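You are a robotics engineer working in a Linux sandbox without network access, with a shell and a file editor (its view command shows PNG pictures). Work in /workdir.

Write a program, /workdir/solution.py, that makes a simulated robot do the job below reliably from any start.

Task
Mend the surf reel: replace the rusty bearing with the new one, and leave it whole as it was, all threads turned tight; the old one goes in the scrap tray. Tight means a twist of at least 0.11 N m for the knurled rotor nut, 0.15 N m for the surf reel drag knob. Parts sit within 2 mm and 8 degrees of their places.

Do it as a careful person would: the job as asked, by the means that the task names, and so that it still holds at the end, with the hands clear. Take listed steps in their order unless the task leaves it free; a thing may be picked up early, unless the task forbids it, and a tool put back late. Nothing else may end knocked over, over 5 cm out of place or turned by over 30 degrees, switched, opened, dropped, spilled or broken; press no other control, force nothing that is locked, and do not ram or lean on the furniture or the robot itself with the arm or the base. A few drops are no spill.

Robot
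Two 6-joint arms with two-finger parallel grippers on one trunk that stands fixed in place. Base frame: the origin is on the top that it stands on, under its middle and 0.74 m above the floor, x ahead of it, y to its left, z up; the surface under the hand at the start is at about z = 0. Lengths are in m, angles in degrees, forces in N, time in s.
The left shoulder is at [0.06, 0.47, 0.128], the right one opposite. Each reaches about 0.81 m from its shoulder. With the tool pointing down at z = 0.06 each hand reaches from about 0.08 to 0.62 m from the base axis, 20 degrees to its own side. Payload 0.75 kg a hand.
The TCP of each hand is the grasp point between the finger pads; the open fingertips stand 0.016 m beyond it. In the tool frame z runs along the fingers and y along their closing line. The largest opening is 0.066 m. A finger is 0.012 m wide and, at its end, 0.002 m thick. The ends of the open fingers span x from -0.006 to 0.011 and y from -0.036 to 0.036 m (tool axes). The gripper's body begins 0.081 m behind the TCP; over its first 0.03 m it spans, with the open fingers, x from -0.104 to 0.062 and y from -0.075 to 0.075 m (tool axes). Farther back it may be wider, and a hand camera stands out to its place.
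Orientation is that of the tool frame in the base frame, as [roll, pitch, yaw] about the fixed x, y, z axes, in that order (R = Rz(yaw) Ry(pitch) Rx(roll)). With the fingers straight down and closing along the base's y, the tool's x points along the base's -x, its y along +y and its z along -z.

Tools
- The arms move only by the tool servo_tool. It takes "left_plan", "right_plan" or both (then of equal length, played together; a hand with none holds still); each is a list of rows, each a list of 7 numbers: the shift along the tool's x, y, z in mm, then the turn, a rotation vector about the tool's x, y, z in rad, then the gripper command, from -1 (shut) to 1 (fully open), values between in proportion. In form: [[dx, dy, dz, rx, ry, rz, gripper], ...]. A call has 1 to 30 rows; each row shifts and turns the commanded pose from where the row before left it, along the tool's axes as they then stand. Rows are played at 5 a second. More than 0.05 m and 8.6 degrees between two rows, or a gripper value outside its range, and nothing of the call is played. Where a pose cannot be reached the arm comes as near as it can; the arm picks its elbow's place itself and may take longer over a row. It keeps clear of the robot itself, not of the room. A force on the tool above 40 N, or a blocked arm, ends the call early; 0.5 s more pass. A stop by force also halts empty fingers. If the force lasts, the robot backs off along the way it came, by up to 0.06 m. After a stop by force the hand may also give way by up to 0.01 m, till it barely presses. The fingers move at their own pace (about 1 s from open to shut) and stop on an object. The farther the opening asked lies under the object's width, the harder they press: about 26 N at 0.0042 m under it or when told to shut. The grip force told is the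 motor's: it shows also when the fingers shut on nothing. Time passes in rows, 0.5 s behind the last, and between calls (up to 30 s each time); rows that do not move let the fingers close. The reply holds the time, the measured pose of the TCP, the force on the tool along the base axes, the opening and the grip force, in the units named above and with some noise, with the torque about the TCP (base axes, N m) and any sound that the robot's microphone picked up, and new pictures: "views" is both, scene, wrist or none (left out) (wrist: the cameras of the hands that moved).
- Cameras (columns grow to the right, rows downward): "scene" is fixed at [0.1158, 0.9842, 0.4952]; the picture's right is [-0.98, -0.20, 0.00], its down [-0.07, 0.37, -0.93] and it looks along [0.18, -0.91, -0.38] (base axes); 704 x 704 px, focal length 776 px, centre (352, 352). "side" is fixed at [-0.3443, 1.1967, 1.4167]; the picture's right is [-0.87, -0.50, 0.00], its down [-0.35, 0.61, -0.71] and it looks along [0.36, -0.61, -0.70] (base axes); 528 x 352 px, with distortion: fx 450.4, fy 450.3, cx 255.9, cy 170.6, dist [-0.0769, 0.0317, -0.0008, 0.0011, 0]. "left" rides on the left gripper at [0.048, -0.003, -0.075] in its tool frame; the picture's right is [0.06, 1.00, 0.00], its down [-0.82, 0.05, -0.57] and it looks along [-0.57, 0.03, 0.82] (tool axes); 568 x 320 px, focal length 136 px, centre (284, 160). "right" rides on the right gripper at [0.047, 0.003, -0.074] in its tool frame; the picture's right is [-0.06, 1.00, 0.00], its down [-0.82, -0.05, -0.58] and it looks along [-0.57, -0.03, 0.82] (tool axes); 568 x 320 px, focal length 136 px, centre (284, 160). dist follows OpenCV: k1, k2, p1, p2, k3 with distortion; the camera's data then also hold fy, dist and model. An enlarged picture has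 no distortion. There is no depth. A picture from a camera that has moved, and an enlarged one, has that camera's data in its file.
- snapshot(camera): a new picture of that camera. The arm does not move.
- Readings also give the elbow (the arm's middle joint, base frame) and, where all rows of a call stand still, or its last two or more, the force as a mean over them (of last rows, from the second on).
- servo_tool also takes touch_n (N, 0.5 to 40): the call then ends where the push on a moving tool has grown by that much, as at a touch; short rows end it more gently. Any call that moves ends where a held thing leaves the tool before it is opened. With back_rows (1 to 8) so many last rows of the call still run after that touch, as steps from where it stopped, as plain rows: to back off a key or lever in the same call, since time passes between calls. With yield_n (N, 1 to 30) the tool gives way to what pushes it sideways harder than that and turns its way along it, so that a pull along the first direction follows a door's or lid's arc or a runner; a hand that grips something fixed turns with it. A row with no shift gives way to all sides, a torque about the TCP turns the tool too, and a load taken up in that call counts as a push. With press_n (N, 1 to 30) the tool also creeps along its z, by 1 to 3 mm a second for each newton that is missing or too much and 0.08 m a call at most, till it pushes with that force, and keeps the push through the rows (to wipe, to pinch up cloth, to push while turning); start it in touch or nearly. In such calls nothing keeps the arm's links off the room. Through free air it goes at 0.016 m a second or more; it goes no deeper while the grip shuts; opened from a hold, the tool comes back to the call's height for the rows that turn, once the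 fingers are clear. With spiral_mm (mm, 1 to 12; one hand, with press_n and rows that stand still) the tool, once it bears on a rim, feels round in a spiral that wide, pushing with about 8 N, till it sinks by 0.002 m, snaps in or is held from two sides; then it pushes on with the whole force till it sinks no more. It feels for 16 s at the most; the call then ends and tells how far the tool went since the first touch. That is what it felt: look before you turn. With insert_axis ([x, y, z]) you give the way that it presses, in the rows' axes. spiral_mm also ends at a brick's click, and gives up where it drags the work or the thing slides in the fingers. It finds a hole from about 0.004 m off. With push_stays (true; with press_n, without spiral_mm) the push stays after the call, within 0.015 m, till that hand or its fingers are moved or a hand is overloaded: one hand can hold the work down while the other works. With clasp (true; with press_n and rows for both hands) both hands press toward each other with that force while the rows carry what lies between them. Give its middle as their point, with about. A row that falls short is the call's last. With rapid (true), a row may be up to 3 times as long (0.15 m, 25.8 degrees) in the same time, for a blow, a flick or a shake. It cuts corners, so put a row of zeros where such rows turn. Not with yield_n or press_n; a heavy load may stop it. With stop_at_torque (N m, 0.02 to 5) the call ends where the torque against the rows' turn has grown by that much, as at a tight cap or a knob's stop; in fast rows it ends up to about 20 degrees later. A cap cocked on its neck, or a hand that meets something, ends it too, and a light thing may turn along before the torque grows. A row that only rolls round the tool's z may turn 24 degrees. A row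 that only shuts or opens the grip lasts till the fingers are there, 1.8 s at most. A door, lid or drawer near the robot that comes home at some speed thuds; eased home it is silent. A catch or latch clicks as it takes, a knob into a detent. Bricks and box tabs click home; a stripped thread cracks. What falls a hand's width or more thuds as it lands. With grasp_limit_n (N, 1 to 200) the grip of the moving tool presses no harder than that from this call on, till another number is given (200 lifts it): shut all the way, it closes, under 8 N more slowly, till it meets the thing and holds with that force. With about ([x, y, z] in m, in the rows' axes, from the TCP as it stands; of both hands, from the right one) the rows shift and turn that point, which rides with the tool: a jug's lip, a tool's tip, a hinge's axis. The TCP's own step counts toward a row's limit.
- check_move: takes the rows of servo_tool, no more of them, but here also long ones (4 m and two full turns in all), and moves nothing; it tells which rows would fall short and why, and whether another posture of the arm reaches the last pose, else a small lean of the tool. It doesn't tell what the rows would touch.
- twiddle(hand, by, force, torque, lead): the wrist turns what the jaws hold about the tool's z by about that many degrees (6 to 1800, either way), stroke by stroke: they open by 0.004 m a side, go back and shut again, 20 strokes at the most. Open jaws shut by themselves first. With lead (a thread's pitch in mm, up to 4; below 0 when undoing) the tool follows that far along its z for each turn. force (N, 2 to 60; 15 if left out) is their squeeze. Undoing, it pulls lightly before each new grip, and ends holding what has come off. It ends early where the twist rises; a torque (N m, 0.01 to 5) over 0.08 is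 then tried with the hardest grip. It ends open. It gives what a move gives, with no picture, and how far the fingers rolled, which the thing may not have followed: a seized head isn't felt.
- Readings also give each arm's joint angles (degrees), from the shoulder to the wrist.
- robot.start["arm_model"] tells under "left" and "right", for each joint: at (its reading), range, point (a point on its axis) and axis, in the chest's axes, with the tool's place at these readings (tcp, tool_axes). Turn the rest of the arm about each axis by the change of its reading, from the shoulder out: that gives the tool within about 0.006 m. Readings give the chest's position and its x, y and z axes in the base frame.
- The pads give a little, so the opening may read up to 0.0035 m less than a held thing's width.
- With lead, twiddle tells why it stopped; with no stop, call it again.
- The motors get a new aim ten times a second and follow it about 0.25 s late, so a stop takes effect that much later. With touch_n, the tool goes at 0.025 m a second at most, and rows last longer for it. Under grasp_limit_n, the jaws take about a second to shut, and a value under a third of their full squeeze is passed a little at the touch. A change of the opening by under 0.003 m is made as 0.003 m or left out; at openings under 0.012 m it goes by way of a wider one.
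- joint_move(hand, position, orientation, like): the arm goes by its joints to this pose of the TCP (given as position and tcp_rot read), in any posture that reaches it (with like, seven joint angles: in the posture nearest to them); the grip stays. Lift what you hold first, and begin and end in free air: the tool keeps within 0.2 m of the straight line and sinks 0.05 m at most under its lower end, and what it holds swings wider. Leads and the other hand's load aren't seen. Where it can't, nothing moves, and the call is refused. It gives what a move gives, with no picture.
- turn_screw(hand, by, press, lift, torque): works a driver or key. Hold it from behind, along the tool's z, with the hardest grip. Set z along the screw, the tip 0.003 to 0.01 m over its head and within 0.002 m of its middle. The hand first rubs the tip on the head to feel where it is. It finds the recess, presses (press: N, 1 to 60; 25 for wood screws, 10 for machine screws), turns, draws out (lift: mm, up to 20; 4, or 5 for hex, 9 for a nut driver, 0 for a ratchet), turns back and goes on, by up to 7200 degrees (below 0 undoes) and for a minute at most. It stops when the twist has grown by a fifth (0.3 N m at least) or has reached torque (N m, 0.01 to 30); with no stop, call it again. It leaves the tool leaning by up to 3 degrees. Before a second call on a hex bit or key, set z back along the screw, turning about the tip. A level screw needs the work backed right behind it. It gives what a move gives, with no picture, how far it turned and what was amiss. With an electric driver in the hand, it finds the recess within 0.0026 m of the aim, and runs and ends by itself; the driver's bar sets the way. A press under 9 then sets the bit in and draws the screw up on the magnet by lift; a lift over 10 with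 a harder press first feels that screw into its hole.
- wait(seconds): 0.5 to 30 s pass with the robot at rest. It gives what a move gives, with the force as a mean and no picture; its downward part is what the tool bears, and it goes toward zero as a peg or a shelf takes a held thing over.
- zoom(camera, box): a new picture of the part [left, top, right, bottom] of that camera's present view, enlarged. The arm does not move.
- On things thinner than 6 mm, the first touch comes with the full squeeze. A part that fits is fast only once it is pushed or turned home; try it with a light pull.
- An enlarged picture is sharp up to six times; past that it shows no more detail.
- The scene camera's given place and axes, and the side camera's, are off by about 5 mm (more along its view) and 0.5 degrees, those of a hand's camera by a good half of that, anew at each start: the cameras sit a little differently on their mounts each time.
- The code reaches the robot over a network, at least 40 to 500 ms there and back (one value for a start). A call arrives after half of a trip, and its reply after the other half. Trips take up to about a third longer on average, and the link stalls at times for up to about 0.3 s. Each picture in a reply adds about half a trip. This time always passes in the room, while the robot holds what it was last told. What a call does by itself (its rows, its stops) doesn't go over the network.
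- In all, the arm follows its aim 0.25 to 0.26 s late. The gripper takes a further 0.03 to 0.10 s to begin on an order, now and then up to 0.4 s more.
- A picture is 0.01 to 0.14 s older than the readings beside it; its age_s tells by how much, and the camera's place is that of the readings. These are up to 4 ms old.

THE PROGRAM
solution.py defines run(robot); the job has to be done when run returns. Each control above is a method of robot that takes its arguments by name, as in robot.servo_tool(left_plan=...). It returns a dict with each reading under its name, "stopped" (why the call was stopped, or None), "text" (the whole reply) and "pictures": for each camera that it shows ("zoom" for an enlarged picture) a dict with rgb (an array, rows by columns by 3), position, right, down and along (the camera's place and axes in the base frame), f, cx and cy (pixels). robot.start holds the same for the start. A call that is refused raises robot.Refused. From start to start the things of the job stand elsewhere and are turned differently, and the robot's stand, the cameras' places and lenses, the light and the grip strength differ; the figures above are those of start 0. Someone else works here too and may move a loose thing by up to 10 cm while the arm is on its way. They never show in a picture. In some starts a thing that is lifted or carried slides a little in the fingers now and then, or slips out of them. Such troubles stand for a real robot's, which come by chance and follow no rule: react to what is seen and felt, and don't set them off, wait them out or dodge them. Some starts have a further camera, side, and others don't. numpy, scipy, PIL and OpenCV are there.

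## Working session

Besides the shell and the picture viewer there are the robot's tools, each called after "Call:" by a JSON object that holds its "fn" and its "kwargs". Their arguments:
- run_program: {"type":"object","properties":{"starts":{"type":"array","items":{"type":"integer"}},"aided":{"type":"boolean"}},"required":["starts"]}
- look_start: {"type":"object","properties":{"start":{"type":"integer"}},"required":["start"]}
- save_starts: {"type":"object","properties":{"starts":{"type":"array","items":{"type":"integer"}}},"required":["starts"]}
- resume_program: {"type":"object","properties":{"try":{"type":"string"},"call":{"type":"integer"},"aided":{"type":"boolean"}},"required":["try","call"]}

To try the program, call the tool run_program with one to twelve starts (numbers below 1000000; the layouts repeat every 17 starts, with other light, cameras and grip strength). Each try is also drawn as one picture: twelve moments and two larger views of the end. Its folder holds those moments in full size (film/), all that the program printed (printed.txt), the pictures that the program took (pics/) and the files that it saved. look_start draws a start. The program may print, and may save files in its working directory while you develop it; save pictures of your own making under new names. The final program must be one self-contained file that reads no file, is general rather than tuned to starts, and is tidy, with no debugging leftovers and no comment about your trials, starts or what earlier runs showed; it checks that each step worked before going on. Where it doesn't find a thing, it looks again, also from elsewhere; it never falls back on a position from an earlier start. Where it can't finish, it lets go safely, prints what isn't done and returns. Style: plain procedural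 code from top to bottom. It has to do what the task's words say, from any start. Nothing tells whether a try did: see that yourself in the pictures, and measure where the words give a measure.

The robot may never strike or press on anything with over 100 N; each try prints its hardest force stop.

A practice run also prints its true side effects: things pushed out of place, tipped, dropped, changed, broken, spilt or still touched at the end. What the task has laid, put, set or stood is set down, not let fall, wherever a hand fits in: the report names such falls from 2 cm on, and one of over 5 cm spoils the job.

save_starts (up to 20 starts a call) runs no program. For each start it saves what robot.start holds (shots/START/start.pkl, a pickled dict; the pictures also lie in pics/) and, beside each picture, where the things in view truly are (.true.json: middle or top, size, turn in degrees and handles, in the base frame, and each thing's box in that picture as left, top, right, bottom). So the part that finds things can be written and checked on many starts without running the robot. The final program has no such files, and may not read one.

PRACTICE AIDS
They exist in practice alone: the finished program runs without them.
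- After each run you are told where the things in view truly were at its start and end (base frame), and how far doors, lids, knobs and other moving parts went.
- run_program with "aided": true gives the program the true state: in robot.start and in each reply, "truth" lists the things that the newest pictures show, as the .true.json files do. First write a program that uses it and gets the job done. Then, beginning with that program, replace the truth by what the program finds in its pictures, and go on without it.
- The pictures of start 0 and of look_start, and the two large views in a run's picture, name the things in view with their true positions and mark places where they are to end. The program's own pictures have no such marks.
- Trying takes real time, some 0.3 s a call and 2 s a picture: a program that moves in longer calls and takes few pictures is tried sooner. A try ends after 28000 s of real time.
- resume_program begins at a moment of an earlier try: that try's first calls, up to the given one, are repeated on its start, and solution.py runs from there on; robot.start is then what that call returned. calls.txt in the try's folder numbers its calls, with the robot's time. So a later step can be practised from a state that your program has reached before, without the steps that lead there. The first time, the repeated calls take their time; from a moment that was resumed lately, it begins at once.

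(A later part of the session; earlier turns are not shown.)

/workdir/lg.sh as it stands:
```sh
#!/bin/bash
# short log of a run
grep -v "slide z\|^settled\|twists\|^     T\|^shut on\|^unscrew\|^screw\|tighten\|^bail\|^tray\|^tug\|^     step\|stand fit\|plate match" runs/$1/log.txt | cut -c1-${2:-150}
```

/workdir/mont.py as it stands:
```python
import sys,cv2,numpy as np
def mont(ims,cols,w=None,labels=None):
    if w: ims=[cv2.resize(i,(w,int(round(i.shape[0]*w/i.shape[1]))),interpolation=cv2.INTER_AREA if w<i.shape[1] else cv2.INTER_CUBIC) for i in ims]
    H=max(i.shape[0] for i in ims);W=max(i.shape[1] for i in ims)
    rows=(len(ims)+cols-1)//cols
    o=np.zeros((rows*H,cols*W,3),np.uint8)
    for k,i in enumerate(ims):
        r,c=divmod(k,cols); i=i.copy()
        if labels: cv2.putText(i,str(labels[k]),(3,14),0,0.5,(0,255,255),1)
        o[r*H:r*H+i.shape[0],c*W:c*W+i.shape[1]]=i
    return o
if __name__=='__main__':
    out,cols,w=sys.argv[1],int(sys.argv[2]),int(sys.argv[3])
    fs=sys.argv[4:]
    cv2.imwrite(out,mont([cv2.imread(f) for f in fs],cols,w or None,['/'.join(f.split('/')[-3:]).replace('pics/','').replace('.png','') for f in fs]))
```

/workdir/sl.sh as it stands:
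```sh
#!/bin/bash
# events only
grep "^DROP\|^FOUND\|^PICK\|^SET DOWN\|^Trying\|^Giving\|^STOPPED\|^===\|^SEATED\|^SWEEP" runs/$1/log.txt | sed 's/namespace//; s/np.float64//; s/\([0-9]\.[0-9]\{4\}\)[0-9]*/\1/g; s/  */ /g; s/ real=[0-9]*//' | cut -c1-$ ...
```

Call:
{"fn": "run_program", "kwargs": {"starts": [17,18,19,20,22,24,26,27,28,30,31,33], "aided": true}}

```text
start 17: the program ran to its end; ended at 1483 s after 986 calls; force stops 0; side effects: none; picture: runs/044_start17/film.png
truly, at the start (base frame, m): new bearing middle [0.229, -0.115, 0.005], turned 141.0 degrees; reel rotor middle [0.225, 0.02, 0.114], turned -90.0 degrees; surf reel spool middle [0.24, 0.02, 0.141], turned -90.0 degrees; surf reel drag knob middle [0.24, 0.02, 0.169], turned -90.0 degrees; scrap top [0.24, 0.21, 0.004], turned -90.0 degrees; scrap tray middle [0.24, 0.21, 0.012], turned -90.0 degrees; leaflet middle [0.529, 0.33, 0.133], turned -96.0 degrees
truly, at the end (base frame, m): 
Trying again: the shim washer slipped out
Trying again: the shim washer slipped out
Trying again: the spool slipped out
Trying again: the spool is not where it was
Trying again: the spool is not where it was
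Trying again: the spool is not where it was
Trying again: the spool is not where it was
Trying again: the spool is not where it was
Trying again: the spool is not where it was
Trying again: the spool is not where it was
Giving up: it went wrong too often. Not done: put on the spool, put on the drag knob.

start 18: the program ran to its end; ended at 1930 s after 1150 calls; force stops 0; side effects: sr spool on the floor; picture: runs/044_start18/film.png
truly, at the start (base frame, m): new bearing middle [0.482, -0.169, 0.005], turned 61.0 degrees; reel rotor middle [0.275, -0.18, 0.114], turned -90.0 degrees; surf reel spool middle [0.29, -0.18, 0.141], turned -90.0 degrees; surf reel drag knob middle [0.29, -0.18, 0.169], turned -90.0 degrees; scrap top [0.29, 0.01, 0.004], turned -90.0 degrees; yellow ferrule cap middle [0.345, 0.56, 0.009], turned 90.0 degrees; winding check middle [0.245, 0.56, 0.005], turned -90.0 degrees; tapered fore grip middle [0.375, 0.63, 0.017], turned -90.0 degrees; red lock nut middle [0.245, 0.63, 0.007], turned 90.0 degrees; reel seat middle [0.375, 0.7, 0.037], turned -90.0 degrees
truly, at the end (base frame, m): 
Trying again: the spool slipped out
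Trying again: the rotor nut slipped out
Trying again: the rotor nut slipped out
Trying again: stopped in row 4 (right hand): the held thing left the tool; the commanded pose is now the measured one
Trying again: the hands have no room for the spool
Giving up: the spool is not to be found. Not done: put on the spool, put on the drag knob.

start 19: the program ran to its end; ended at 1365 s after 1042 calls; force stops 0; side effects: none; picture: runs/044_start19/film.png
truly, at the start (base frame, m): new bearing middle [0.253, -0.124, 0.005], turned 154.0 degrees; reel rotor middle [0.225, 0.02, 0.114], turned -90.0 degrees; surf reel spool middle [0.24, 0.02, 0.141], turned -90.0 degrees; surf reel drag knob middle [0.24, 0.02, 0.169], turned -90.0 degrees; scrap top [0.24, 0.21, 0.004], turned -90.0 degrees; scrap tray middle [0.24, 0.21, 0.012], turned -90.0 degrees; leaflet middle [0.496, 0.337, 0.133], turned -93.0 degrees
truly, at the end (base frame, m): reel rotor middle [0.226, 0.019, 0.114], turned -89.0 degrees; surf reel spool middle [0.241, 0.02, 0.141], turned 176.0 degrees; surf reel drag knob middle [0.24, 0.02, 0.169], turned 128.0 degrees; rusty bearing middle [0.241, 0.21, 0.009], turned -177.0 degrees; scrap top [0.24, 0.21, 0.004], turned -90.0 degrees; leaflet middle [0.496, 0.337, 0.133], turned -93.0 degrees; scrap tray middle [0.24, 0.21, 0.012], turned -90.0 degrees
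Trying again: stopped in row 4 (right hand): the held thing left the tool; the commanded pose is now the measured one
The reel is mended.

start 20: the program ran to its end; ended at 3057 s after 2054 calls; force stops 0; side effects: none; picture: runs/044_start20/film.png
truly, at the start (base frame, m): new bearing middle [0.354, -0.172, 0.005], turned 168.0 degrees; reel rotor middle [0.275, -0.08, 0.114], turned -90.0 degrees; surf reel spool middle [0.29, -0.08, 0.141], turned -90.0 degrees; surf reel drag knob middle [0.29, -0.08, 0.169], turned -90.0 degrees; scrap top [0.29, 0.11, 0.004], turned -90.0 degrees; yellow ferrule cap middle [0.345, 0.66, 0.009], turned 90.0 degrees; winding check middle [0.245, 0.66, 0.005], turned -90.0 degrees; tapered fore grip middle [0.375, 0.73, 0.017], turned -90.0 degrees; red lock nut middle [0.245, 0.73, 0.007], turned 90.0 degrees; scrap tray middle [0.29, 0.11, 0.012], turned -90.0 degrees
truly, at the end (base frame, m): new bearing middle [0.29, -0.08, 0.086], turned -21.0 degrees; reel rotor middle [0.275, -0.081, 0.114], turned -89.0 degrees; surf reel spool middle [0.29, -0.081, 0.141], turned 170.0 degrees; surf reel drag knob middle [0.29, -0.08, 0.169], turned 129.0 degrees; rusty bearing middle [0.279, 0.112, 0.009], turned -78.0 degrees; scrap top [0.291, 0.11, 0.004], turned -89.0 degrees; yellow ferrule cap middle [0.345, 0.66, 0.009], turned 90.0 degrees; winding check middle [0.245, 0.66, 0.005], turned -90.0 degrees; tapered fore grip middle [0.375, 0.73, 0.017], turned -90.0 degrees; red lock nut middle [0.245, 0.73, 0.007], turned 90.0 degrees
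Trying again: the rotor slipped out
Trying again: no grip on the rotor is found
Trying again: no grip on the rotor is found
Trying again: no grip on the rotor is found
Trying again: the spool slipped out
Trying again: the spool slipped out
Trying again: the spool slipped out
The reel is mended.

start 22: the program ran to its end; ended at 2088 s after 1231 calls; force stops 0; side effects: none; picture: runs/044_start22/film.png
truly, at the start (base frame, m): new bearing middle [0.367, -0.12, 0.005], turned -133.0 degrees; reel rotor middle [0.225, 0.02, 0.114], turned -90.0 degrees; surf reel spool middle [0.24, 0.02, 0.141], turned -90.0 degrees; surf reel drag knob middle [0.24, 0.02, 0.169], turned -90.0 degrees; scrap top [0.24, 0.21, 0.004], turned -90.0 degrees; scrap tray middle [0.24, 0.21, 0.012], turned -90.0 degrees; leaflet middle [0.513, 0.241, 0.133], turned -73.0 degrees
truly, at the end (base frame, m): new bearing middle [0.24, 0.02, 0.086], turned -80.0 degrees; reel rotor middle [0.641, -0.175, 0.038], turned 128.0 degrees; red shim washer middle [0.329, 0.195, 0.002], turned -85.0 degrees; surf reel spool middle [0.332, 0.119, 0.024], turned 76.0 degrees; knurled rotor nut middle [0.391, 0.178, 0.005], turned 8.0 degrees; surf reel drag knob middle [0.151, 0.182, 0.009], turned -14.0 degrees; rusty bearing middle [0.241, 0.212, 0.009], turned -179.0 degrees; scrap top [0.24, 0.209, 0.004], turned -90.0 degrees; leaflet middle [0.513, 0.241, 0.133], turned -73.0 degrees; scrap tray middle [0.24, 0.209, 0.012], turned -90.0 degrees
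Trying again: the drag knob slipped out
Trying again: the new bearing slipped out
Trying again: the rotor slipped out
Trying again: the rotor is not where it was
Trying again: the rotor is not where it was
Trying again: the rotor is not where it was
Trying again: the hands have no room for the rotor
Trying again: the hands have no room for the rotor
Trying again: the hands have no room for the rotor
Trying again: the hands have no room for the rotor
Giving up: it went wrong too often. Not done: put on the rotor, put on the rotor nut, square up the rotor, put on the shim washer, put on the spool, put on the drag knob.

start 24: the program ran to its end; ended at 2692 s after 1976 calls; force stops 7, the hardest at 45 N; side effects: none; picture: runs/044_start24/film.png
truly, at the start (base frame, m): new bearing middle [0.425, -0.065, 0.005], turned 69.0 degrees; reel rotor middle [0.275, 0.02, 0.114], turned -90.0 degrees; surf reel spool middle [0.29, 0.02, 0.141], turned -90.0 degrees; surf reel drag knob middle [0.29, 0.02, 0.169], turned -90.0 degrees; scrap top [0.29, 0.21, 0.004], turned -90.0 degrees; scrap tray middle [0.29, 0.21, 0.012], turned -90.0 degrees; leaflet middle [0.508, 0.323, 0.133], turned -104.0 degrees
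truly, at the end (base frame, m): new bearing middle [0.337, 0.104, 0.005], turned -148.0 degrees; reel rotor middle [0.28, 0.01, 0.114], turned -48.0 degrees; surf reel spool middle [0.271, 0.013, 0.149], turned -51.0 degrees; surf reel drag knob middle [0.198, 0.17, 0.009], turned -30.0 degrees; scrap top [0.29, 0.21, 0.004], turned -90.0 degrees; leaflet middle [0.508, 0.323, 0.133], turned -104.0 degrees; scrap tray middle [0.29, 0.21, 0.012], turned -90.0 degrees
Trying again: the spool slipped out
Trying again: the shim washer is not on the shaft
Trying again: stopped in row 7 (left hand): the force on the tool passed its limit at 44 N (the readings are from after the stop); the commanded pose is now the measured one
Trying again: stopped in row 2 (left hand): the force on the tool passed its limit at 42 N (the readings are from after the stop); the commanded pose is now the measured one
Trying again: the rotor nut is not on the shaft
Trying again: stopped in row 2 (left hand): the force on the tool passed its limit at 42 N (the readings are from after the stop); the commanded pose is now the measured one
Trying again: the rotor nut is not on the shaft
Trying again: stopped in row 2 (left hand): the force on the tool passed its limit at 41 N (the readings are from after the stop); the commanded pose is now the measured one
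Trying again: the rotor is not on the shaft
Trying again: the rusty bearing is not on the shaft
Trying again: stopped in row 2 (right hand): the force on the tool passed its limit at 42 N (the readings are from after the stop); the commanded pose is now the measured one
Trying again: stopped in row 2 (right hand): the force on the tool passed its limit at 40 N (the readings are from after the stop); the commanded pose is now the measured one
Trying again: row 1 steps farther than a row can; nothing moved
Trying again: stopped in row 2 (right hand): the arm was blocked (hand on something outside); the commanded pose is now the measured one
Trying again: stopped in row 2 (right hand): the force on the tool passed its limit at 45 N (the readings are from after the stop); the commanded pose is now the measured one
Trying again: the new bearing slipped out
Trying again: the rusty bearing is not where it was
Giving up: the rusty bearing is not to be found. Not done: scrap the rusty bearing, have the drag knob at hand, have the spool at hand, have the shim washer at hand, have the rotor nut at hand, put on the new bearing, put on the rotor, put on the rotor nut, square up the rotor, put on the shim washer, put on the spool, put on the drag knob.

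start 26: the program ran to its end; ended at 1163 s after 781 calls; force stops 0; side effects: sr worn was dropped, not set down; picture: runs/044_start26/film.png
truly, at the start (base frame, m): new bearing middle [0.3, -0.123, 0.005], turned 138.0 degrees; reel rotor middle [0.275, 0.02, 0.114], turned -90.0 degrees; surf reel spool middle [0.29, 0.02, 0.141], turned -90.0 degrees; surf reel drag knob middle [0.29, 0.02, 0.169], turned -90.0 degrees; scrap top [0.29, 0.21, 0.004], turned -90.0 degrees; scrap tray middle [0.29, 0.21, 0.012], turned -90.0 degrees; leaflet middle [0.61, 0.223, 0.133], turned -86.0 degrees
truly, at the end (base frame, m): new bearing middle [0.3, -0.123, 0.005], turned 138.0 degrees; reel rotor middle [0.363, 0.351, 0.032], turned -88.0 degrees; red shim washer middle [0.138, 0.152, 0.002], turned -133.0 degrees; surf reel spool middle [0.387, 0.173, 0.024], turned -44.0 degrees; knurled rotor nut middle [0.206, 0.253, 0.005], turned 129.0 degrees; surf reel drag knob middle [0.197, 0.183, 0.009], turned -28.0 degrees; rusty bearing middle [0.337, 0.148, 0.012], turned 106.0 degrees; scrap top [0.289, 0.214, 0.004], turned -87.0 degrees; scrap tray middle [0.289, 0.214, 0.012], turned -87.0 degrees; leaflet middle [0.61, 0.223, 0.133], turned -86.0 degrees
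Trying again: the rusty bearing slipped out
Trying again: the hands have no room for the rusty bearing
Giving up: the rusty bearing is not to be found. Not done: scrap the rusty bearing, have the drag knob at hand, have the spool at hand, have the shim washer at hand, have the rotor nut at hand, put on the new bearing, put on the rotor, put on the rotor nut, square up the rotor, put on the shim washer, put on the spool, put on the drag knob.

start 27: the program ran to its end; ended at 2332 s after 1521 calls; force stops 0; side effects: sr worn was dropped, not set down; picture: runs/044_start27/film.png
truly, at the start (base frame, m): new bearing middle [0.177, -0.245, 0.005], turned 150.0 degrees; reel rotor middle [0.175, -0.08, 0.114], turned -90.0 degrees; surf reel spool middle [0.19, -0.08, 0.141], turned -90.0 degrees; surf reel drag knob middle [0.19, -0.08, 0.169], turned -90.0 degrees; scrap top [0.19, 0.11, 0.004], turned -90.0 degrees; leaflet middle [0.38, 0.29, 0.133], turned -100.0 degrees; yellow ferrule cap middle [0.245, 0.66, 0.009], turned 90.0 degrees; winding check middle [0.145, 0.66, 0.005], turned -90.0 degrees; tapered fore grip middle [0.275, 0.73, 0.017], turned -90.0 degrees; red lock nut middle [0.145, 0.73, 0.007], turned 90.0 degrees; reel seat middle [0.275, 0.8, 0.037], turned -90.0 degrees
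truly, at the end (base frame, m): new bearing middle [0.19, -0.079, 0.086], turned -92.0 degrees; reel rotor middle [-0.145, -0.196, 0.038], turned -98.0 degrees; red shim washer middle [0.312, -0.17, 0.002], turned 137.0 degrees; surf reel spool middle [0.267, -0.395, 0.024], turned 94.0 degrees; knurled rotor nut middle [0.378, -0.162, 0.005], turned 76.0 degrees; surf reel drag knob middle [0.225, -0.307, 0.009], turned -140.0 degrees; rusty bearing middle [0.217, 0.088, 0.009], turned -94.0 degrees; scrap top [0.19, 0.11, 0.004], turned -90.0 degrees; leaflet middle [0.38, 0.29, 0.133], turned -100.0 degrees; yellow ferrule cap middle [0.245, 0.66, 0.009], turned 90.0 degrees; winding check middle [0.145, 0.66, 0.005], turned -90.0 degrees; tapered fore grip middle [0.275, 0.73, 0.017], turned -90.0 degrees
Trying again: the spool slipped out
Trying again: the rotor nut slipped out
Trying again: the rotor slipped out
Trying again: the rusty bearing slipped out
Trying again: the spool is not where it was
Trying again: no grip on the rotor is found
Trying again: no grip on the rotor is found
Trying again: no grip on the rotor is found
Giving up: the rotor is not to be found. Not done: put on the rotor, put on the rotor nut, square up the rotor, put on the shim washer, put on the spool, put on the drag knob.

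start 28: the program ran to its end; ended at 2077 s after 1433 calls; force stops 0; side effects: none; picture: runs/044_start28/film.png
truly, at the start (base frame, m): new bearing middle [0.225, -0.113, 0.005], turned 90.0 degrees; reel rotor middle [0.275, -0.03, 0.114], turned -90.0 degrees; surf reel spool middle [0.29, -0.03, 0.141], turned -90.0 degrees; surf reel drag knob middle [0.29, -0.03, 0.169], turned -90.0 degrees; scrap top [0.29, 0.16, 0.004], turned -90.0 degrees; scrap tray middle [0.29, 0.16, 0.012], turned -90.0 degrees; leaflet middle [0.458, 0.364, 0.133], turned -92.0 degrees
truly, at the end (base frame, m): new bearing middle [0.29, -0.029, 0.086], turned -103.0 degrees; reel rotor middle [0.275, -0.031, 0.114], turned -88.0 degrees; red shim washer middle [0.29, -0.03, 0.139], turned -168.0 degrees; surf reel spool middle [0.715, -0.514, 0.03], turned -180.0 degrees; knurled rotor nut middle [0.29, -0.03, 0.129], turned -86.0 degrees; surf reel drag knob middle [0.365, -0.149, 0.009], turned -96.0 degrees; rusty bearing middle [0.291, 0.151, 0.009], turned 178.0 degrees; scrap top [0.291, 0.154, 0.004], turned -90.0 degrees; leaflet middle [0.473, 0.364, 0.133], turned -88.0 degrees; yellow ferrule cap middle [0.345, 0.71, 0.009], turned 90.0 degrees; scrap tray middle [0.291, 0.154, 0.012], turned -90.0 degrees
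Trying again: the drag knob slipped out
Trying again: the spool slipped out
Trying again: the new bearing slipped out
Trying again: the shim washer is not where it was
Trying again: the spool is not where it was
Trying again: the spool is not where it was
Giving up: the spool is not to be found. Not done: put on the spool, put on the drag knob.

start 30: the program ran to its end; ended at 848 s after 487 calls; force stops 0; side effects: none; picture: runs/044_start30/film.png
truly, at the start (base frame, m): new bearing middle [0.235, 0.001, 0.005], turned -27.0 degrees; reel rotor middle [0.225, -0.08, 0.114], turned -90.0 degrees; surf reel spool middle [0.24, -0.08, 0.141], turned -90.0 degrees; surf reel drag knob middle [0.24, -0.08, 0.169], turned -90.0 degrees; scrap top [0.24, 0.11, 0.004], turned -90.0 degrees; yellow ferrule cap middle [0.295, 0.66, 0.009], turned 90.0 degrees; winding check middle [0.195, 0.66, 0.005], turned -90.0 degrees; leaflet middle [0.492, 0.064, 0.133], turned -83.0 degrees; tapered fore grip middle [0.325, 0.73, 0.017], turned -90.0 degrees; red lock nut middle [0.195, 0.73, 0.007], turned 90.0 degrees; reel seat middle [0.325, 0.8, 0.037], turned -90.0 degrees; scrap tray middle [0.24, 0.11, 0.012], turned -90.0 degrees
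truly, at the end (base frame, m): new bearing middle [0.235, 0.001, 0.005], turned -27.0 degrees; reel rotor middle [0.379, -0.3, 0.032], turned -90.0 degrees; red shim washer middle [0.301, -0.243, 0.002], turned -119.0 degrees; surf reel spool middle [0.362, -0.181, 0.024], turned 122.0 degrees; knurled rotor nut middle [0.239, -0.279, 0.005], turned 38.0 degrees; surf reel drag knob middle [0.2, -0.146, 0.013], turned -27.0 degrees; rusty bearing middle [0.241, 0.108, 0.009], turned 16.0 degrees; scrap top [0.24, 0.11, 0.004], turned -90.0 degrees; yellow ferrule cap middle [0.295, 0.66, 0.009], turned 90.0 degrees; winding check middle [0.195, 0.66, 0.005], turned -90.0 degrees; tapered fore grip middle [0.325, 0.73, 0.017], turned -90.0 degrees
Trying again: the drag knob slipped out
Trying again: the hands have no room for the drag knob
Trying again: the arm fell short
Trying again: the arm fell short
Trying again: the arm fell short
Trying again: the arm fell short
Trying again: the arm fell short
Trying again: the arm fell short
Trying again: the arm fell short
Giving up: it went wrong too often. Not done: have the drag knob at hand, have the spool at hand, have the shim washer at hand, have the rotor nut at hand, put on the new bearing, put on the rotor, put on the rotor nut, square up the rotor, put on the shim washer, put on the spool, put on the drag knob.

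start 31: the program ran to its end; ended at 1562 s after 1011 calls; force stops 0; side effects: none; picture: runs/044_start31/film.png
truly, at the start (base frame, m): new bearing middle [0.11, -0.193, 0.005], turned 26.0 degrees; reel rotor middle [0.175, 0.02, 0.114], turned -90.0 degrees; surf reel spool middle [0.19, 0.02, 0.141], turned -90.0 degrees; surf reel drag knob middle [0.19, 0.02, 0.169], turned -90.0 degrees; scrap top [0.19, 0.21, 0.004], turned -90.0 degrees; leaflet middle [0.402, 0.313, 0.133], turned -93.0 degrees; scrap tray middle [0.19, 0.21, 0.012], turned -90.0 degrees
truly, at the end (base frame, m): new bearing middle [0.19, 0.021, 0.086], turned 17.0 degrees; reel rotor middle [0.176, 0.02, 0.114], turned -90.0 degrees; surf reel spool middle [0.19, 0.02, 0.141], turned 177.0 degrees; surf reel drag knob middle [0.19, 0.02, 0.169], turned 111.0 degrees; rusty bearing middle [0.185, 0.214, 0.009], turned -172.0 degrees; scrap top [0.19, 0.21, 0.004], turned -90.0 degrees; leaflet middle [0.402, 0.313, 0.133], turned -93.0 degrees; scrap tray middle [0.19, 0.21, 0.012], turned -90.0 degrees
Trying again: the rotor nut slipped out
Trying again: the rusty bearing slipped out
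Trying again: the new bearing is not where it was
Trying again: the rotor slipped out
The reel is mended.

start 33: the program ran to its end; ended at 1511 s after 1071 calls; force stops 0; side effects: none; picture: runs/044_start33/film.png
truly, at the start (base frame, m): new bearing middle [0.122, -0.269, 0.005], turned 77.0 degrees; reel rotor middle [0.175, -0.03, 0.114], turned -90.0 degrees; surf reel spool middle [0.19, -0.03, 0.141], turned -90.0 degrees; surf reel drag knob middle [0.19, -0.03, 0.169], turned -90.0 degrees; scrap top [0.19, 0.16, 0.004], turned -90.0 degrees; leaflet middle [0.439, 0.343, 0.133], turned -92.0 degrees; yellow ferrule cap middle [0.245, 0.71, 0.009], turned 90.0 degrees; tapered fore grip middle [0.275, 0.78, 0.017], turned -90.0 degrees
truly, at the end (base frame, m): new bearing middle [0.19, -0.03, 0.086], turned 73.0 degrees; reel rotor middle [0.175, -0.03, 0.114], turned -89.0 degrees; red shim washer middle [0.19, -0.03, 0.139], turned -92.0 degrees; surf reel spool middle [0.222, -0.133, 0.029], turned -119.0 degrees; knurled rotor nut middle [0.19, -0.03, 0.129], turned -20.0 degrees; surf reel drag knob middle [0.251, -0.153, 0.011], turned -174.0 degrees; rusty bearing middle [0.19, 0.165, 0.009], turned -177.0 degrees; scrap top [0.19, 0.162, 0.004], turned -90.0 degrees; leaflet middle [0.439, 0.343, 0.133], turned -92.0 degrees
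Trying again: the drag knob slipped out
Trying again: the rotor nut slipped out
Trying again: the rotor slipped out
Trying again: the fingers did not close on the spool
Trying again: the fingers did not close on the spool
Trying again: the fingers did not close on the spool
Trying again: the fingers did not close on the spool
Trying again: the fingers did not close on the spool
Trying again: the fingers did not close on the spool
Trying again: the fingers did not close on the spool
Trying again: the fingers did not close on the spool
Giving up: it went wrong too often. Not done: put on the spool, put on the drag knob.
```

```bash
cd /workdir; for s in 17 18 28 33; do echo "--- $s"; ./sl.sh 044_start$s 110 | sed -n '/DROP spool/,$p' | grep -v "^===\|SEATED" | grep "spool\|SWEEP" | head -14; done; ./sl.sh 044_start33 | grep -A7 "put on the spool"
```

```text
--- 17
DROP spool [339. 123. 127.] None
Trying again: the spool slipped out
FOUND spool [ 0.465 0.0825 -0.0005] (tilt=180, way=(0.0))
PICK spool left [ 0.465 0.0825 -0.0005] -110 [ 4. 11.] 0.0134 (tilt=180, way=(0.0))
Trying again: the spool is not where it was
FOUND spool [0.4654 0.0879 0.0005] (tilt=180, way=(-0.0))
PICK spool left [0.4654 0.0879 0.0005] -110 [ 4. 11.] 0.0149 (tilt=180, way=(-0.0))
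Trying again: the spool is not where it was
FOUND spool [0.4645 0.0888 0.0005] (tilt=180, way=(-0.0))
PICK spool left [0.4645 0.0888 0.0005] -110 [ 4. 11.] 0.0149 (tilt=180, way=(-0.0))
Trying again: the spool is not where it was
FOUND spool [0.4641 0.0878 0. ] (tilt=180, way=(0.0))
PICK spool left [0.4641 0.0878 0. ] -110 [ 4. 11.] 0.0178 (tilt=180, way=(0.0))
Trying again: the spool is not where it was
--- 18
DROP spool [ 241. -184. 250.] ([-0.303, 0.051, -0.71], 92)
Trying again: the spool slipped out
FOUND spool [ 0.5848 -0.0521 0.0004] (tilt=92, way=(75.0))
Trying again: the hands have no room for the spool
Giving up: the spool is not to be found. Not done: put on the spool, put on the drag knob.
--- 28
DROP spool [ 234. -212. 243.] ([0.715, -0.514, 0.03], 92)
Trying again: the spool slipped out
FOUND spool [0.3844 0.1893 0.0004] (tilt=180, way=(-0.0))
PICK spool left [0.3844 0.1893 0.0004] -160 [32. 12.] 0.0115 (tilt=180, way=(-0.0))
Trying again: the spool is not where it was
FOUND spool [0.3902 0.1784 0. ] (tilt=92, way=(75.0))
PICK spool left [0.3902 0.1784 0. ] 75 [10. -3.] 0.0107 (tilt=92, way=(75.0))
Trying again: the spool is not where it was
Giving up: the spool is not to be found. Not done: put on the spool, put on the drag knob.
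--- 33
=== put on the spool t=1311 view=113
PICK spool right [ 0.2346 -0.1427 0.0009] -20 [-32. 12.] 0.0243 (tilt=180, way=(-0.0))
Trying again: the fingers did not close on the spool
PICK spool right [ 0.2308 -0.1385 0.0004] -20 [-32. 12.] 0.0212 (tilt=180, way=(0.0))
Trying again: the fingers did not close on the spool
PICK spool right [ 0.2331 -0.1385 0.0004] -20 [-32. 12.] 0.0211 (tilt=180, way=(0.0))
Trying again: the fingers did not close on the spool
PICK spool right [ 0.2324 -0.139 -0.0005] -20 [-32. 12.] 0.0216 (tilt=180, way=(0.0))
--
Giving up: it went wrong too often. Not done: put on the spool, put on the drag knob.
=== end t=1503 view=121
```

```bash
cd /workdir; grep -A8 "^DROP\|^FOUND spool" runs/044_start33/log.txt | grep "DROP\|FOUND\|T surf reel spool"; ./lg.sh 044_start33 130 | grep -A9 "put on the spool" | head -12; grep "shut on spool" runs/044_start33/log.txt | cut -c1-170 | tail -3; echo; grep -B3 -A1 "^FOUND spool" runs/044_start17/log.txt | head -12 | cut -c1-120;  grep -B2 "^FOUND spool" runs/044_start{18,28}/log.txt | cut -c1-140; cat fp.py; ls runs/044_start33/fits | tail -22 | tr '\n' ' '
```

```text
DROP drag knob [ 253. -163.  251.] ([0.258, -0.155, 0.018], 105)
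FOUND spool [ 0.2346 -0.1427  0.0009] namespace(tilt=180, way=np.float64(-0.0))
     T surf reel spool [0.223, -0.131, 0.029] -111.0 92
DROP rotor nut [ 359. -221.   41.] ([0.354, -0.22, 0.013], 53)
FOUND rotor nut [ 0.3429 -0.2211 -0.0015] namespace(tilt=90, way=np.float64(-9.3))
DROP rotor [ 268. -398.  118.] ([0.431, -0.462, 0.032], 0)
=== put on the spool   t=1311 real=1045 view=113
PICK spool right [ 0.2346 -0.1427  0.0009] -20 [-32.  12.] 0.02431511989010084 namespace(tilt=180, way=np.float64(-0.0))
toppled spool tint 0.50 wood 0.17 clear 0.73 [ 230.8 -138.5    0.4] [180.   9.]
Trying again: the fingers did not close on the spool
PICK spool right [ 0.2308 -0.1385  0.0004] -20 [-32.  12.] 0.021261323093978005 namespace(tilt=180, way=np.float64(0.0))
toppled spool tint 0.51 wood 0.18 clear 0.75 [ 233.1 -138.5    0.4] [180.   9.]
Trying again: the fingers did not close on the spool
PICK spool right [ 0.2331 -0.1385  0.0004] -20 [-32.  12.] 0.021108637418648213 namespace(tilt=180, way=np.float64(0.0))
toppled spool tint 0.52 wood 0.17 clear 0.73 [ 232.4 -139.    -0.5] [180.   2.]
Trying again: the fingers did not close on the spool
--
Giving up: it went wrong too often. Not done: put on the spool, put on the drag knob.
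shut on spool t 1458.2 p [ 240.5 -144.8   32.9] tilt [-31.5  11.6] yaw -20.0 F [0.7, -0.5, -0.6] T [0.01, -0.07, -0.02] w 0.0619 33.1  []
shut on spool t 1480.7 p [ 241.3 -144.6   30.2] tilt [-31.6  11.4] yaw -19.8 F [-1.1, -0.1, -0.3] T [0.05, -0.01, -0.02] w 0.0612 32.8  []
shut on spool t 1501.9 p [ 240.4 -145.1   29.6] tilt [-31.8  11.4] yaw -20.6 F [-0.9, 0.5, -0.3] T [-0.02, 0.07, 0.02] w 0.0612 32.9  []

no spool 70 0.31
no spool 71 0.37
toppled spool tint 0.82 wood 0.09 clear 1.00 [465.   82.5  -0.5] [180.  19.]
FOUND spool [ 0.465   0.0825 -0.0005] namespace(tilt=180, way=np.float64(0.0))
PICK spool left [ 0.465   0.0825 -0.0005] -110 [ 4. 11.] 0.013415469716242964 namespace(tilt=180, way=np.float64(0.0))
--
no spool 77 0.31
no spool 78 0.33
toppled spool tint 0.86 wood 0.08 clear 0.77 [465.4  87.9   0.5] [180. -17.]
FOUND spool [0.4654 0.0879 0.0005] namespace(tilt=180, way=np.float64(-0.0))
PICK spool left [0.4654 0.0879 0.0005] -110 [ 4. 11.] 0.014999999664723873 namespace(tilt=180, way=np.float64(-0.0))
--
runs/044_start18/log.txt-no spool 126 0.12
runs/044_start18/log.txt-toppled spool tint 0.53 wood 0.01 clear 0.67 [584.8 -52.1   0.4] [92. 75.]
runs/044_start18/log.txt:FOUND spool [ 0.5848 -0.0521  0.0004] namespace(tilt=92, way=np.float64(75.0))
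--
runs/044_start28/log.txt-no spool 120 0.17
runs/044_start28/log.txt-toppled spool tint 0.62 wood 0.05 clear 0.69 [384.4 189.3   0.4] [180.  -8.]
runs/044_start28/log.txt:FOUND spool [0.3844 0.1893 0.0004] namespace(tilt=180, way=np.float64(-0.0))
--
runs/044_start28/log.txt-no spool 245 0.0
runs/044_start28/log.txt-toppled spool tint 0.93 wood 0.01 clear 0.77 [390.2 178.4   0. ] [92. 75.]
runs/044_start28/log.txt:FOUND spool [0.3902 0.1784 0.    ] namespace(tilt=92, way=np.float64(75.0))
import sys,glob,re
out=[]
for run in sys.argv[1:]:
    L=[l for l in open('runs/%s/log.txt'%run) if l.startswith(('toppled','FOUND'))]
    k=0
    for a,b in zip(L,L[1:]+['']):
        if a.startswith('toppled'):
            k+=1
            if b.startswith('FOUND') and 'namespace' in b: out+=glob.glob('runs/%s/fits/*_lie%d.jpg'%(run,k))
print(' '.join(out))
098_rotor.jpg 100_lie32.jpg 101_nut.jpg 102_nut.jpg 103_nut.jpg 104_nut.jpg 105_nut.jpg 106_nut.jpg 107_nut.jpg 108_rotor.jpg 110_washer.jpg 111_washer.jpg 112_washer.jpg 113_washer.jpg 114_lie33.jpg 115_lie34.jpg 116_lie35.jpg 117_lie36.jpg 118_lie37.jpg 119_lie38.jpg 120_lie39.jpg 121_lie40.jpg 
```

```bash
cd /workdir; python3 mont.py m.png 6 200 $(python3 fp.py 044_start33 | cut -d' ' -f1) runs/044_start33/fits/114_lie33.jpg $(python3 fp.py 044_start17 | cut -d' ' -f1,2) $(ls runs/044_start17/fits/*lie* | sed -n '2p') $(python3 fp.py 044_start18 | tr ' ' '\n' | tail -2) $(python3 fp.py 044_start28 | tr ' ' '\n' | tail -2) $(python3 fp.py 044_start26 044_start30); ./lg.sh 044_start33 130 | grep -B12 "^FOUND spool" | head -14; ./lg.sh 044_start17 130 | grep -A3 "^PICK spool left . 0.465" | head -5; grep "T surf reel spool" runs/044_start17/log.txt | tail -1
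```

```text
no drag knob 48 0.11
toppled drag knob tint 0.35 wood 0.55 clear 0.86 [318.4   0.7  -5.5] [109. 135.]
no drag knob 49 0.08
toppled drag knob tint 0.62 wood 0.30 clear 0.88 [328.   13.8   0. ] [109. 191.]
FOUND drag knob [0.328  0.0138 0.    ] namespace(tilt=109, way=np.float64(191.25))
=== take off the spool   t=261 real=203 view=52
measure spool 53 like 0.98 share 0.96 [186.5 -31.7 117.8] 0.0
SET DOWN spool right [ 0.25 -0.14  0.  ]
no spool 54 0.17
no spool 55 0.28
no spool 56 0.17
toppled spool tint 0.60 wood 0.18 clear 0.72 [ 234.6 -142.7    0.9] [180.  -8.]
FOUND spool [ 0.2346 -0.1427  0.0009] namespace(tilt=180, way=np.float64(-0.0))
PICK spool left [ 0.465   0.0825 -0.0005] -110 [ 4. 11.] 0.013415469716242964 namespace(tilt=180, way=np.float64(0.0))
toppled spool tint 0.84 wood 0.16 clear 0.32 [467.9 121.    2. ] [180.   8.]
toppled spool tint 0.84 wood 0.16 clear 0.32 [467.9 121.    2. ] [180.   8.]
Trying again: the spool is not where it was
     T surf reel spool [0.335, 0.116, 0.024] 77.0 0
```

View /workdir/m.png

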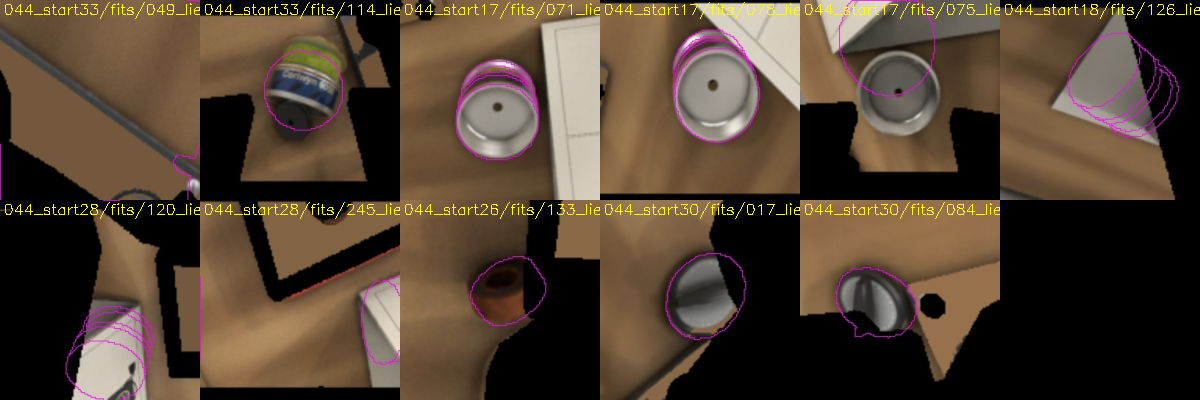

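```bash
cd /workdir; ./sl.sh 044_start27 150 | sed -n '/DROP rotor \[/,$p' | grep "rotor" | head -12; ./sl.sh 044_start20 150 | sed -n '/DROP rotor \[/,$p' | grep "rotor" | sed -n '1,7p;40,50p'; grep -A44 -m1 "^SWEEP" runs/044_start27/log.txt | grep -v "  step" | cut -c1-90 | head -30
```

```text
DROP rotor [ 442. -217. 154.] ([0.564, -0.213, 0.038], 93)
Trying again: the rotor slipped out
FOUND rotor [ 0.5654 -0.2105 -0.0014] (tilt=93, way=(-3.75))
=== have the rotor nut at hand t=608 view=95
=== put on the rotor t=783 view=104
SWEEP rotor right [ 0.5654 -0.2105 -0.0014] [-0.0988 0.0065 0. ] -184 [15. -0.] (tilt=93, way=(-3.75))
FOUND rotor [ 0.4706 -0.2064 -0.003 ] (tilt=93, way=(3.75))
SWEEP rotor right [ 0.4706 -0.2064 -0.003 ] [-0.0988 -0.0065 0. ] -176 [0. 0.] (tilt=93, way=(3.75))
FOUND rotor [ 0.3765 -0.2125 -0.001 ] (tilt=93, way=(1.9500))
SWEEP rotor right [ 0.3765 -0.2125 -0.001 ] [0.099 0. 0. ] -1 [-13. 7.] (tilt=93, way=(1.9500))
FOUND rotor [ 0.376 -0.2147 -0.0016] (tilt=93, way=(5.55))
SWEEP rotor right [ 0.376 -0.2147 -0.0016] [0.099 0. 0. ] -1 [-13. 7.] (tilt=93, way=(5.55))
DROP rotor [ 429. -345. 150.] ([0.657, -0.41, 0.024], 61)
Trying again: the rotor slipped out
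FOUND rotor [ 0.6653 -0.4023 -0.0009] (tilt=93, way=(-15.0))
=== have the rotor nut at hand t=542 view=41
=== put on the rotor t=638 view=44
SWEEP rotor right [ 0.6653 -0.4023 -0.0009] [-0.0956 0.0256 0. ] -193 [29. -0.] (tilt=93, way=(-15.0))
FOUND rotor [ 0.663 -0.4016 0.0009] (tilt=93, way=(-7.5))
SWEEP rotor right [ 0.6629 -0.3969 -0.0013] [-0.0971 0.0193 0. ] -190 [29. -0.] (tilt=93, way=(-11.25))
FOUND rotor [ 0.6591 -0.3956 -0.0005] (tilt=93, way=(-11.25))
SWEEP rotor right [ 0.6591 -0.3956 -0.0005] [-0.0971 0.0193 0. ] -190 [29. -0.] (tilt=93, way=(-11.25))
FOUND rotor [ 0.6605 -0.3967 0. ] (tilt=93, way=(-13.2))
SWEEP rotor right [ 0.6605 -0.3967 0. ] [-0.0964 0.0226 0. ] -191 [29. -0.] (tilt=93, way=(-13.2))
FOUND rotor [ 0.6617 -0.3941 -0.0009] (tilt=93, way=(-18.75))
SWEEP rotor right [ 0.6617 -0.3941 -0.0009] [-0.0937 0.0318 0. ] -196 [29. -0.] (tilt=93, way=(-18.75))
FOUND rotor [ 0.6595 -0.3976 -0. ] (tilt=93, way=(-13.05))
SWEEP rotor right [ 0.6595 -0.3976 -0. ] [-0.0964 0.0224 0. ] -191 [29. -0.] (tilt=93, way=(-13.05))
FOUND rotor [ 0.6611 -0.3955 -0.0026] (tilt=93, way=(-11.25))
Trying again: no grip on the rotor is found
SWEEP rotor right [ 0.5654 -0.2105 -0.0014] [-0.0988  0.0065  0.    ] -184 [15. -0.] names
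settled 1 [ 1.3 -0.8 -0.6] [-0.2  0.1 -0.1]
toppled rotor tint 0.12 wood 0.01 clear 0.50 [ 559.4 -189.5   -1.4] [93. -2.]
toppled rotor tint 0.12 wood 0.01 clear 0.51 [ 559.4 -190.    -1.4] [93. -2.]
   slide z 130.7 behind 2.3 force 1.4 [-12.5   0.2] [15.4  0.2]
   slide z 122.4 behind 1.8 force 1.3 [-11.   1.] [15.3  0.2]
   slide z 115.4 behind 2.5 force 0.9 [-9.3  1.1] [15.4  0.2]
   slide z 105.3 behind 0.1 force 1.2 [-6.8  0.3] [15.2  0.1]
   slide z 96.5 behind -0.8 force 0.2 [-5.2  1. ] [15.  0.]
   slide z 91.6 behind 2.0 force 1.2 [-3.3  1.1] [15.3  0.2]
   slide z 81.2 behind -0.6 force 0.9 [-1.6  1.4] [15.2  0.1]
   slide z 77.9 behind 0.1 force 1.1 [-0.9  1.3] [15.3  0.2]
   slide z 72.9 behind 0.3 force 6.4 [89.2 -7.3] [15.4  0. ]
   slide z 73.6 behind 0.8 force 6.1 [79.6 -8.8] [15.5 -0. ]
   slide z 73.7 behind -0.6 force 5.2 [68.3 -7.6] [15.6  0.1]
   slide z 74.8 behind -0.7 force 4.9 [58.4 -6.5] [15.4  0. ]
   slide z 75.3 behind -0.4 force 4.7 [48.7 -7.4] [15.6  0.1]
   slide z 75.4 behind -0.7 force 4.3 [38.5 -7.7] [15.7  0.1]
   slide z 75.9 behind -1.4 force 4.3 [28. -6.] [15.5  0. ]
   slide z 76.4 behind -1.5 force 4.2 [18.  -5.4] [15.6  0. ]
   slide z 76.3 behind -1.3 force 3.2 [ 8.4 -4.5] [15.8  0.2]
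   slide z 76.0 behind -0.4 force 3.4 [-0.6 -3.6] [15.7  0.2]
measure rotor 107 like 0.33 share 0.25 [ 649.2 -248.     0.3] 0.0
no rotor 108 0.0
toppled rotor tint 0.58 wood 0.19 clear 1.00 [ 470.6 -206.4   -3. ] [93.  4.]
FOUND rotor [ 0.4706 -0.2064 -0.003 ] namespace(tilt=93, way=np.float64(3.75))
SWEEP rotor right [ 0.4706 -0.2064 -0.003 ] [-0.0988 -0.0065  0.    ] -176 [0. 0.] namespa
settled 1 [-1.1  0.5 -0.9] [-0.4  0.5 -0. ]
toppled rotor tint 0.18 wood 0.04 clear 1.00 [ 463.4 -208.4   -3.4] [93.  8.]
toppled rotor tint 0.19 wood 0.05 clear 1.00 [ 462.8 -207.6   -4.3] [93.  6.]
```

```bash
cd /workdir; grep -c "^SWEEP" runs/044_*/log.txt | tr '\n' ' '; grep -h "^SWEEP" runs/044_*/log.txt | grep -v rotor | cut -c1-150; ./sl.sh 044_start26 130 | tail -8; grep "^tray" runs/044_start26/log.txt | tail -1; echo; ./sl.sh 044_start30 170 | grep -v "^===\|^SET" | head -9; grep -B6 -m1 "^STOPPED" runs/044_start30/log.txt | cut -c1-330; python3 mont.py m.png 6 200 $(ls runs/044_start27/fits/*lie* | awk -F/ '$4+0>=104' | head -6)
```

```text
runs/044_start17/log.txt:0 runs/044_start18/log.txt:0 runs/044_start19/log.txt:0 runs/044_start20/log.txt:23 runs/044_start22/log.txt:4 runs/044_start24/log.txt:0 runs/044_start26/log.txt:0 runs/044_start27/log.txt:23 runs/044_start28/log.txt:0 runs/044_start30/log.txt:1 runs/044_start31/log.txt:0 runs/044_start33/log.txt:0 SWEEP drag knob right [ 0.1885 -0.1335  0.004 ] [ 0.0382 -0.0382  0.    ] -98 [33. 19.] namespace(tilt=109, way=np.float64(-52.5))
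SET DOWN rotor left [0.38 0.35 0. ]
=== scrap the rusty bearing t=468 view=34
DROP rusty bearing [290. 135. 241.] ([0.337, 0.148, 0.012], 90)
Trying again: the rusty bearing slipped out
FOUND rusty bearing [0.3396 0.1433 0. ] (tilt=90, way=(31.95))
Trying again: the hands have no room for the rusty bearing
Giving up: the rusty bearing is not to be found. Not done: scrap the rusty bearing, have the drag knob at hand, have the spool at 
=== end t=1156 view=346
tray 9 [0.2951 0.2082] [0.088 0.124] 90

DROP drag knob [ 289. -197. 343.] ([0.2, -0.146, 0.013], 12)
Trying again: the drag knob slipped out
FOUND drag knob [ 0.2001 -0.1402 0.0005] (tilt=180, way=(-0.0))
Trying again: the hands have no room for the drag knob
FOUND drag knob [ 0.1885 -0.1335 0.004 ] (tilt=109, way=(-52.5))
SWEEP drag knob right [ 0.1885 -0.1335 0.004 ] [ 0.0382 -0.0382 0. ] -98 [33. 19.] (tilt=109, way=(-52.5))
FOUND drag knob [ 0.1968 -0.1414 0.0005] None
PICK drag knob right [ 0.1968 -0.1414 0.0005] 75 [10. 37.] 0.0028 None
STOPPED t 741.2 p [ 193.1 -162.2 60.9] tilt [ 9.6 35.7] yaw 75.4 F [-0.8, -1.2, 0.0] T [0.01, 0.05, 0.09] w 0.047 0.1 ["right hand out of reach, approached as far as the 
toppled drag knob tint 0.00 wood 0.09 clear 0.90 [ 238.7 -278.   -25.3] [109. 150.]
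no drag knob 91 0.0
toppled drag knob tint 0.00 wood 0.25 clear 0.97 [ 304.7 -244.1  -25.4] [109. 195.]
measure drag knob 92 like 0.76 share 0.67 [ 196.8 -141.4    0.5] 0.0
FOUND drag knob [ 0.1968 -0.1414  0.0005] None
PICK drag knob right [ 0.1968 -0.1414  0.0005] 75 [10. 37.] 0.002803250429983953 None
STOPPED t 741.2 p [ 193.1 -162.2   60.9] tilt [ 9.6 35.7] yaw 75.4 F [-0.8, -1.2, 0.0] T [0.01, 0.05, 0.09] w 0.047 0.1  ["right hand out of reach, approached as far as the arm can: row 4 (row 4: the arm can't take that pose from this posture; short by 0.004 m and 1.0 degrees)"]
```

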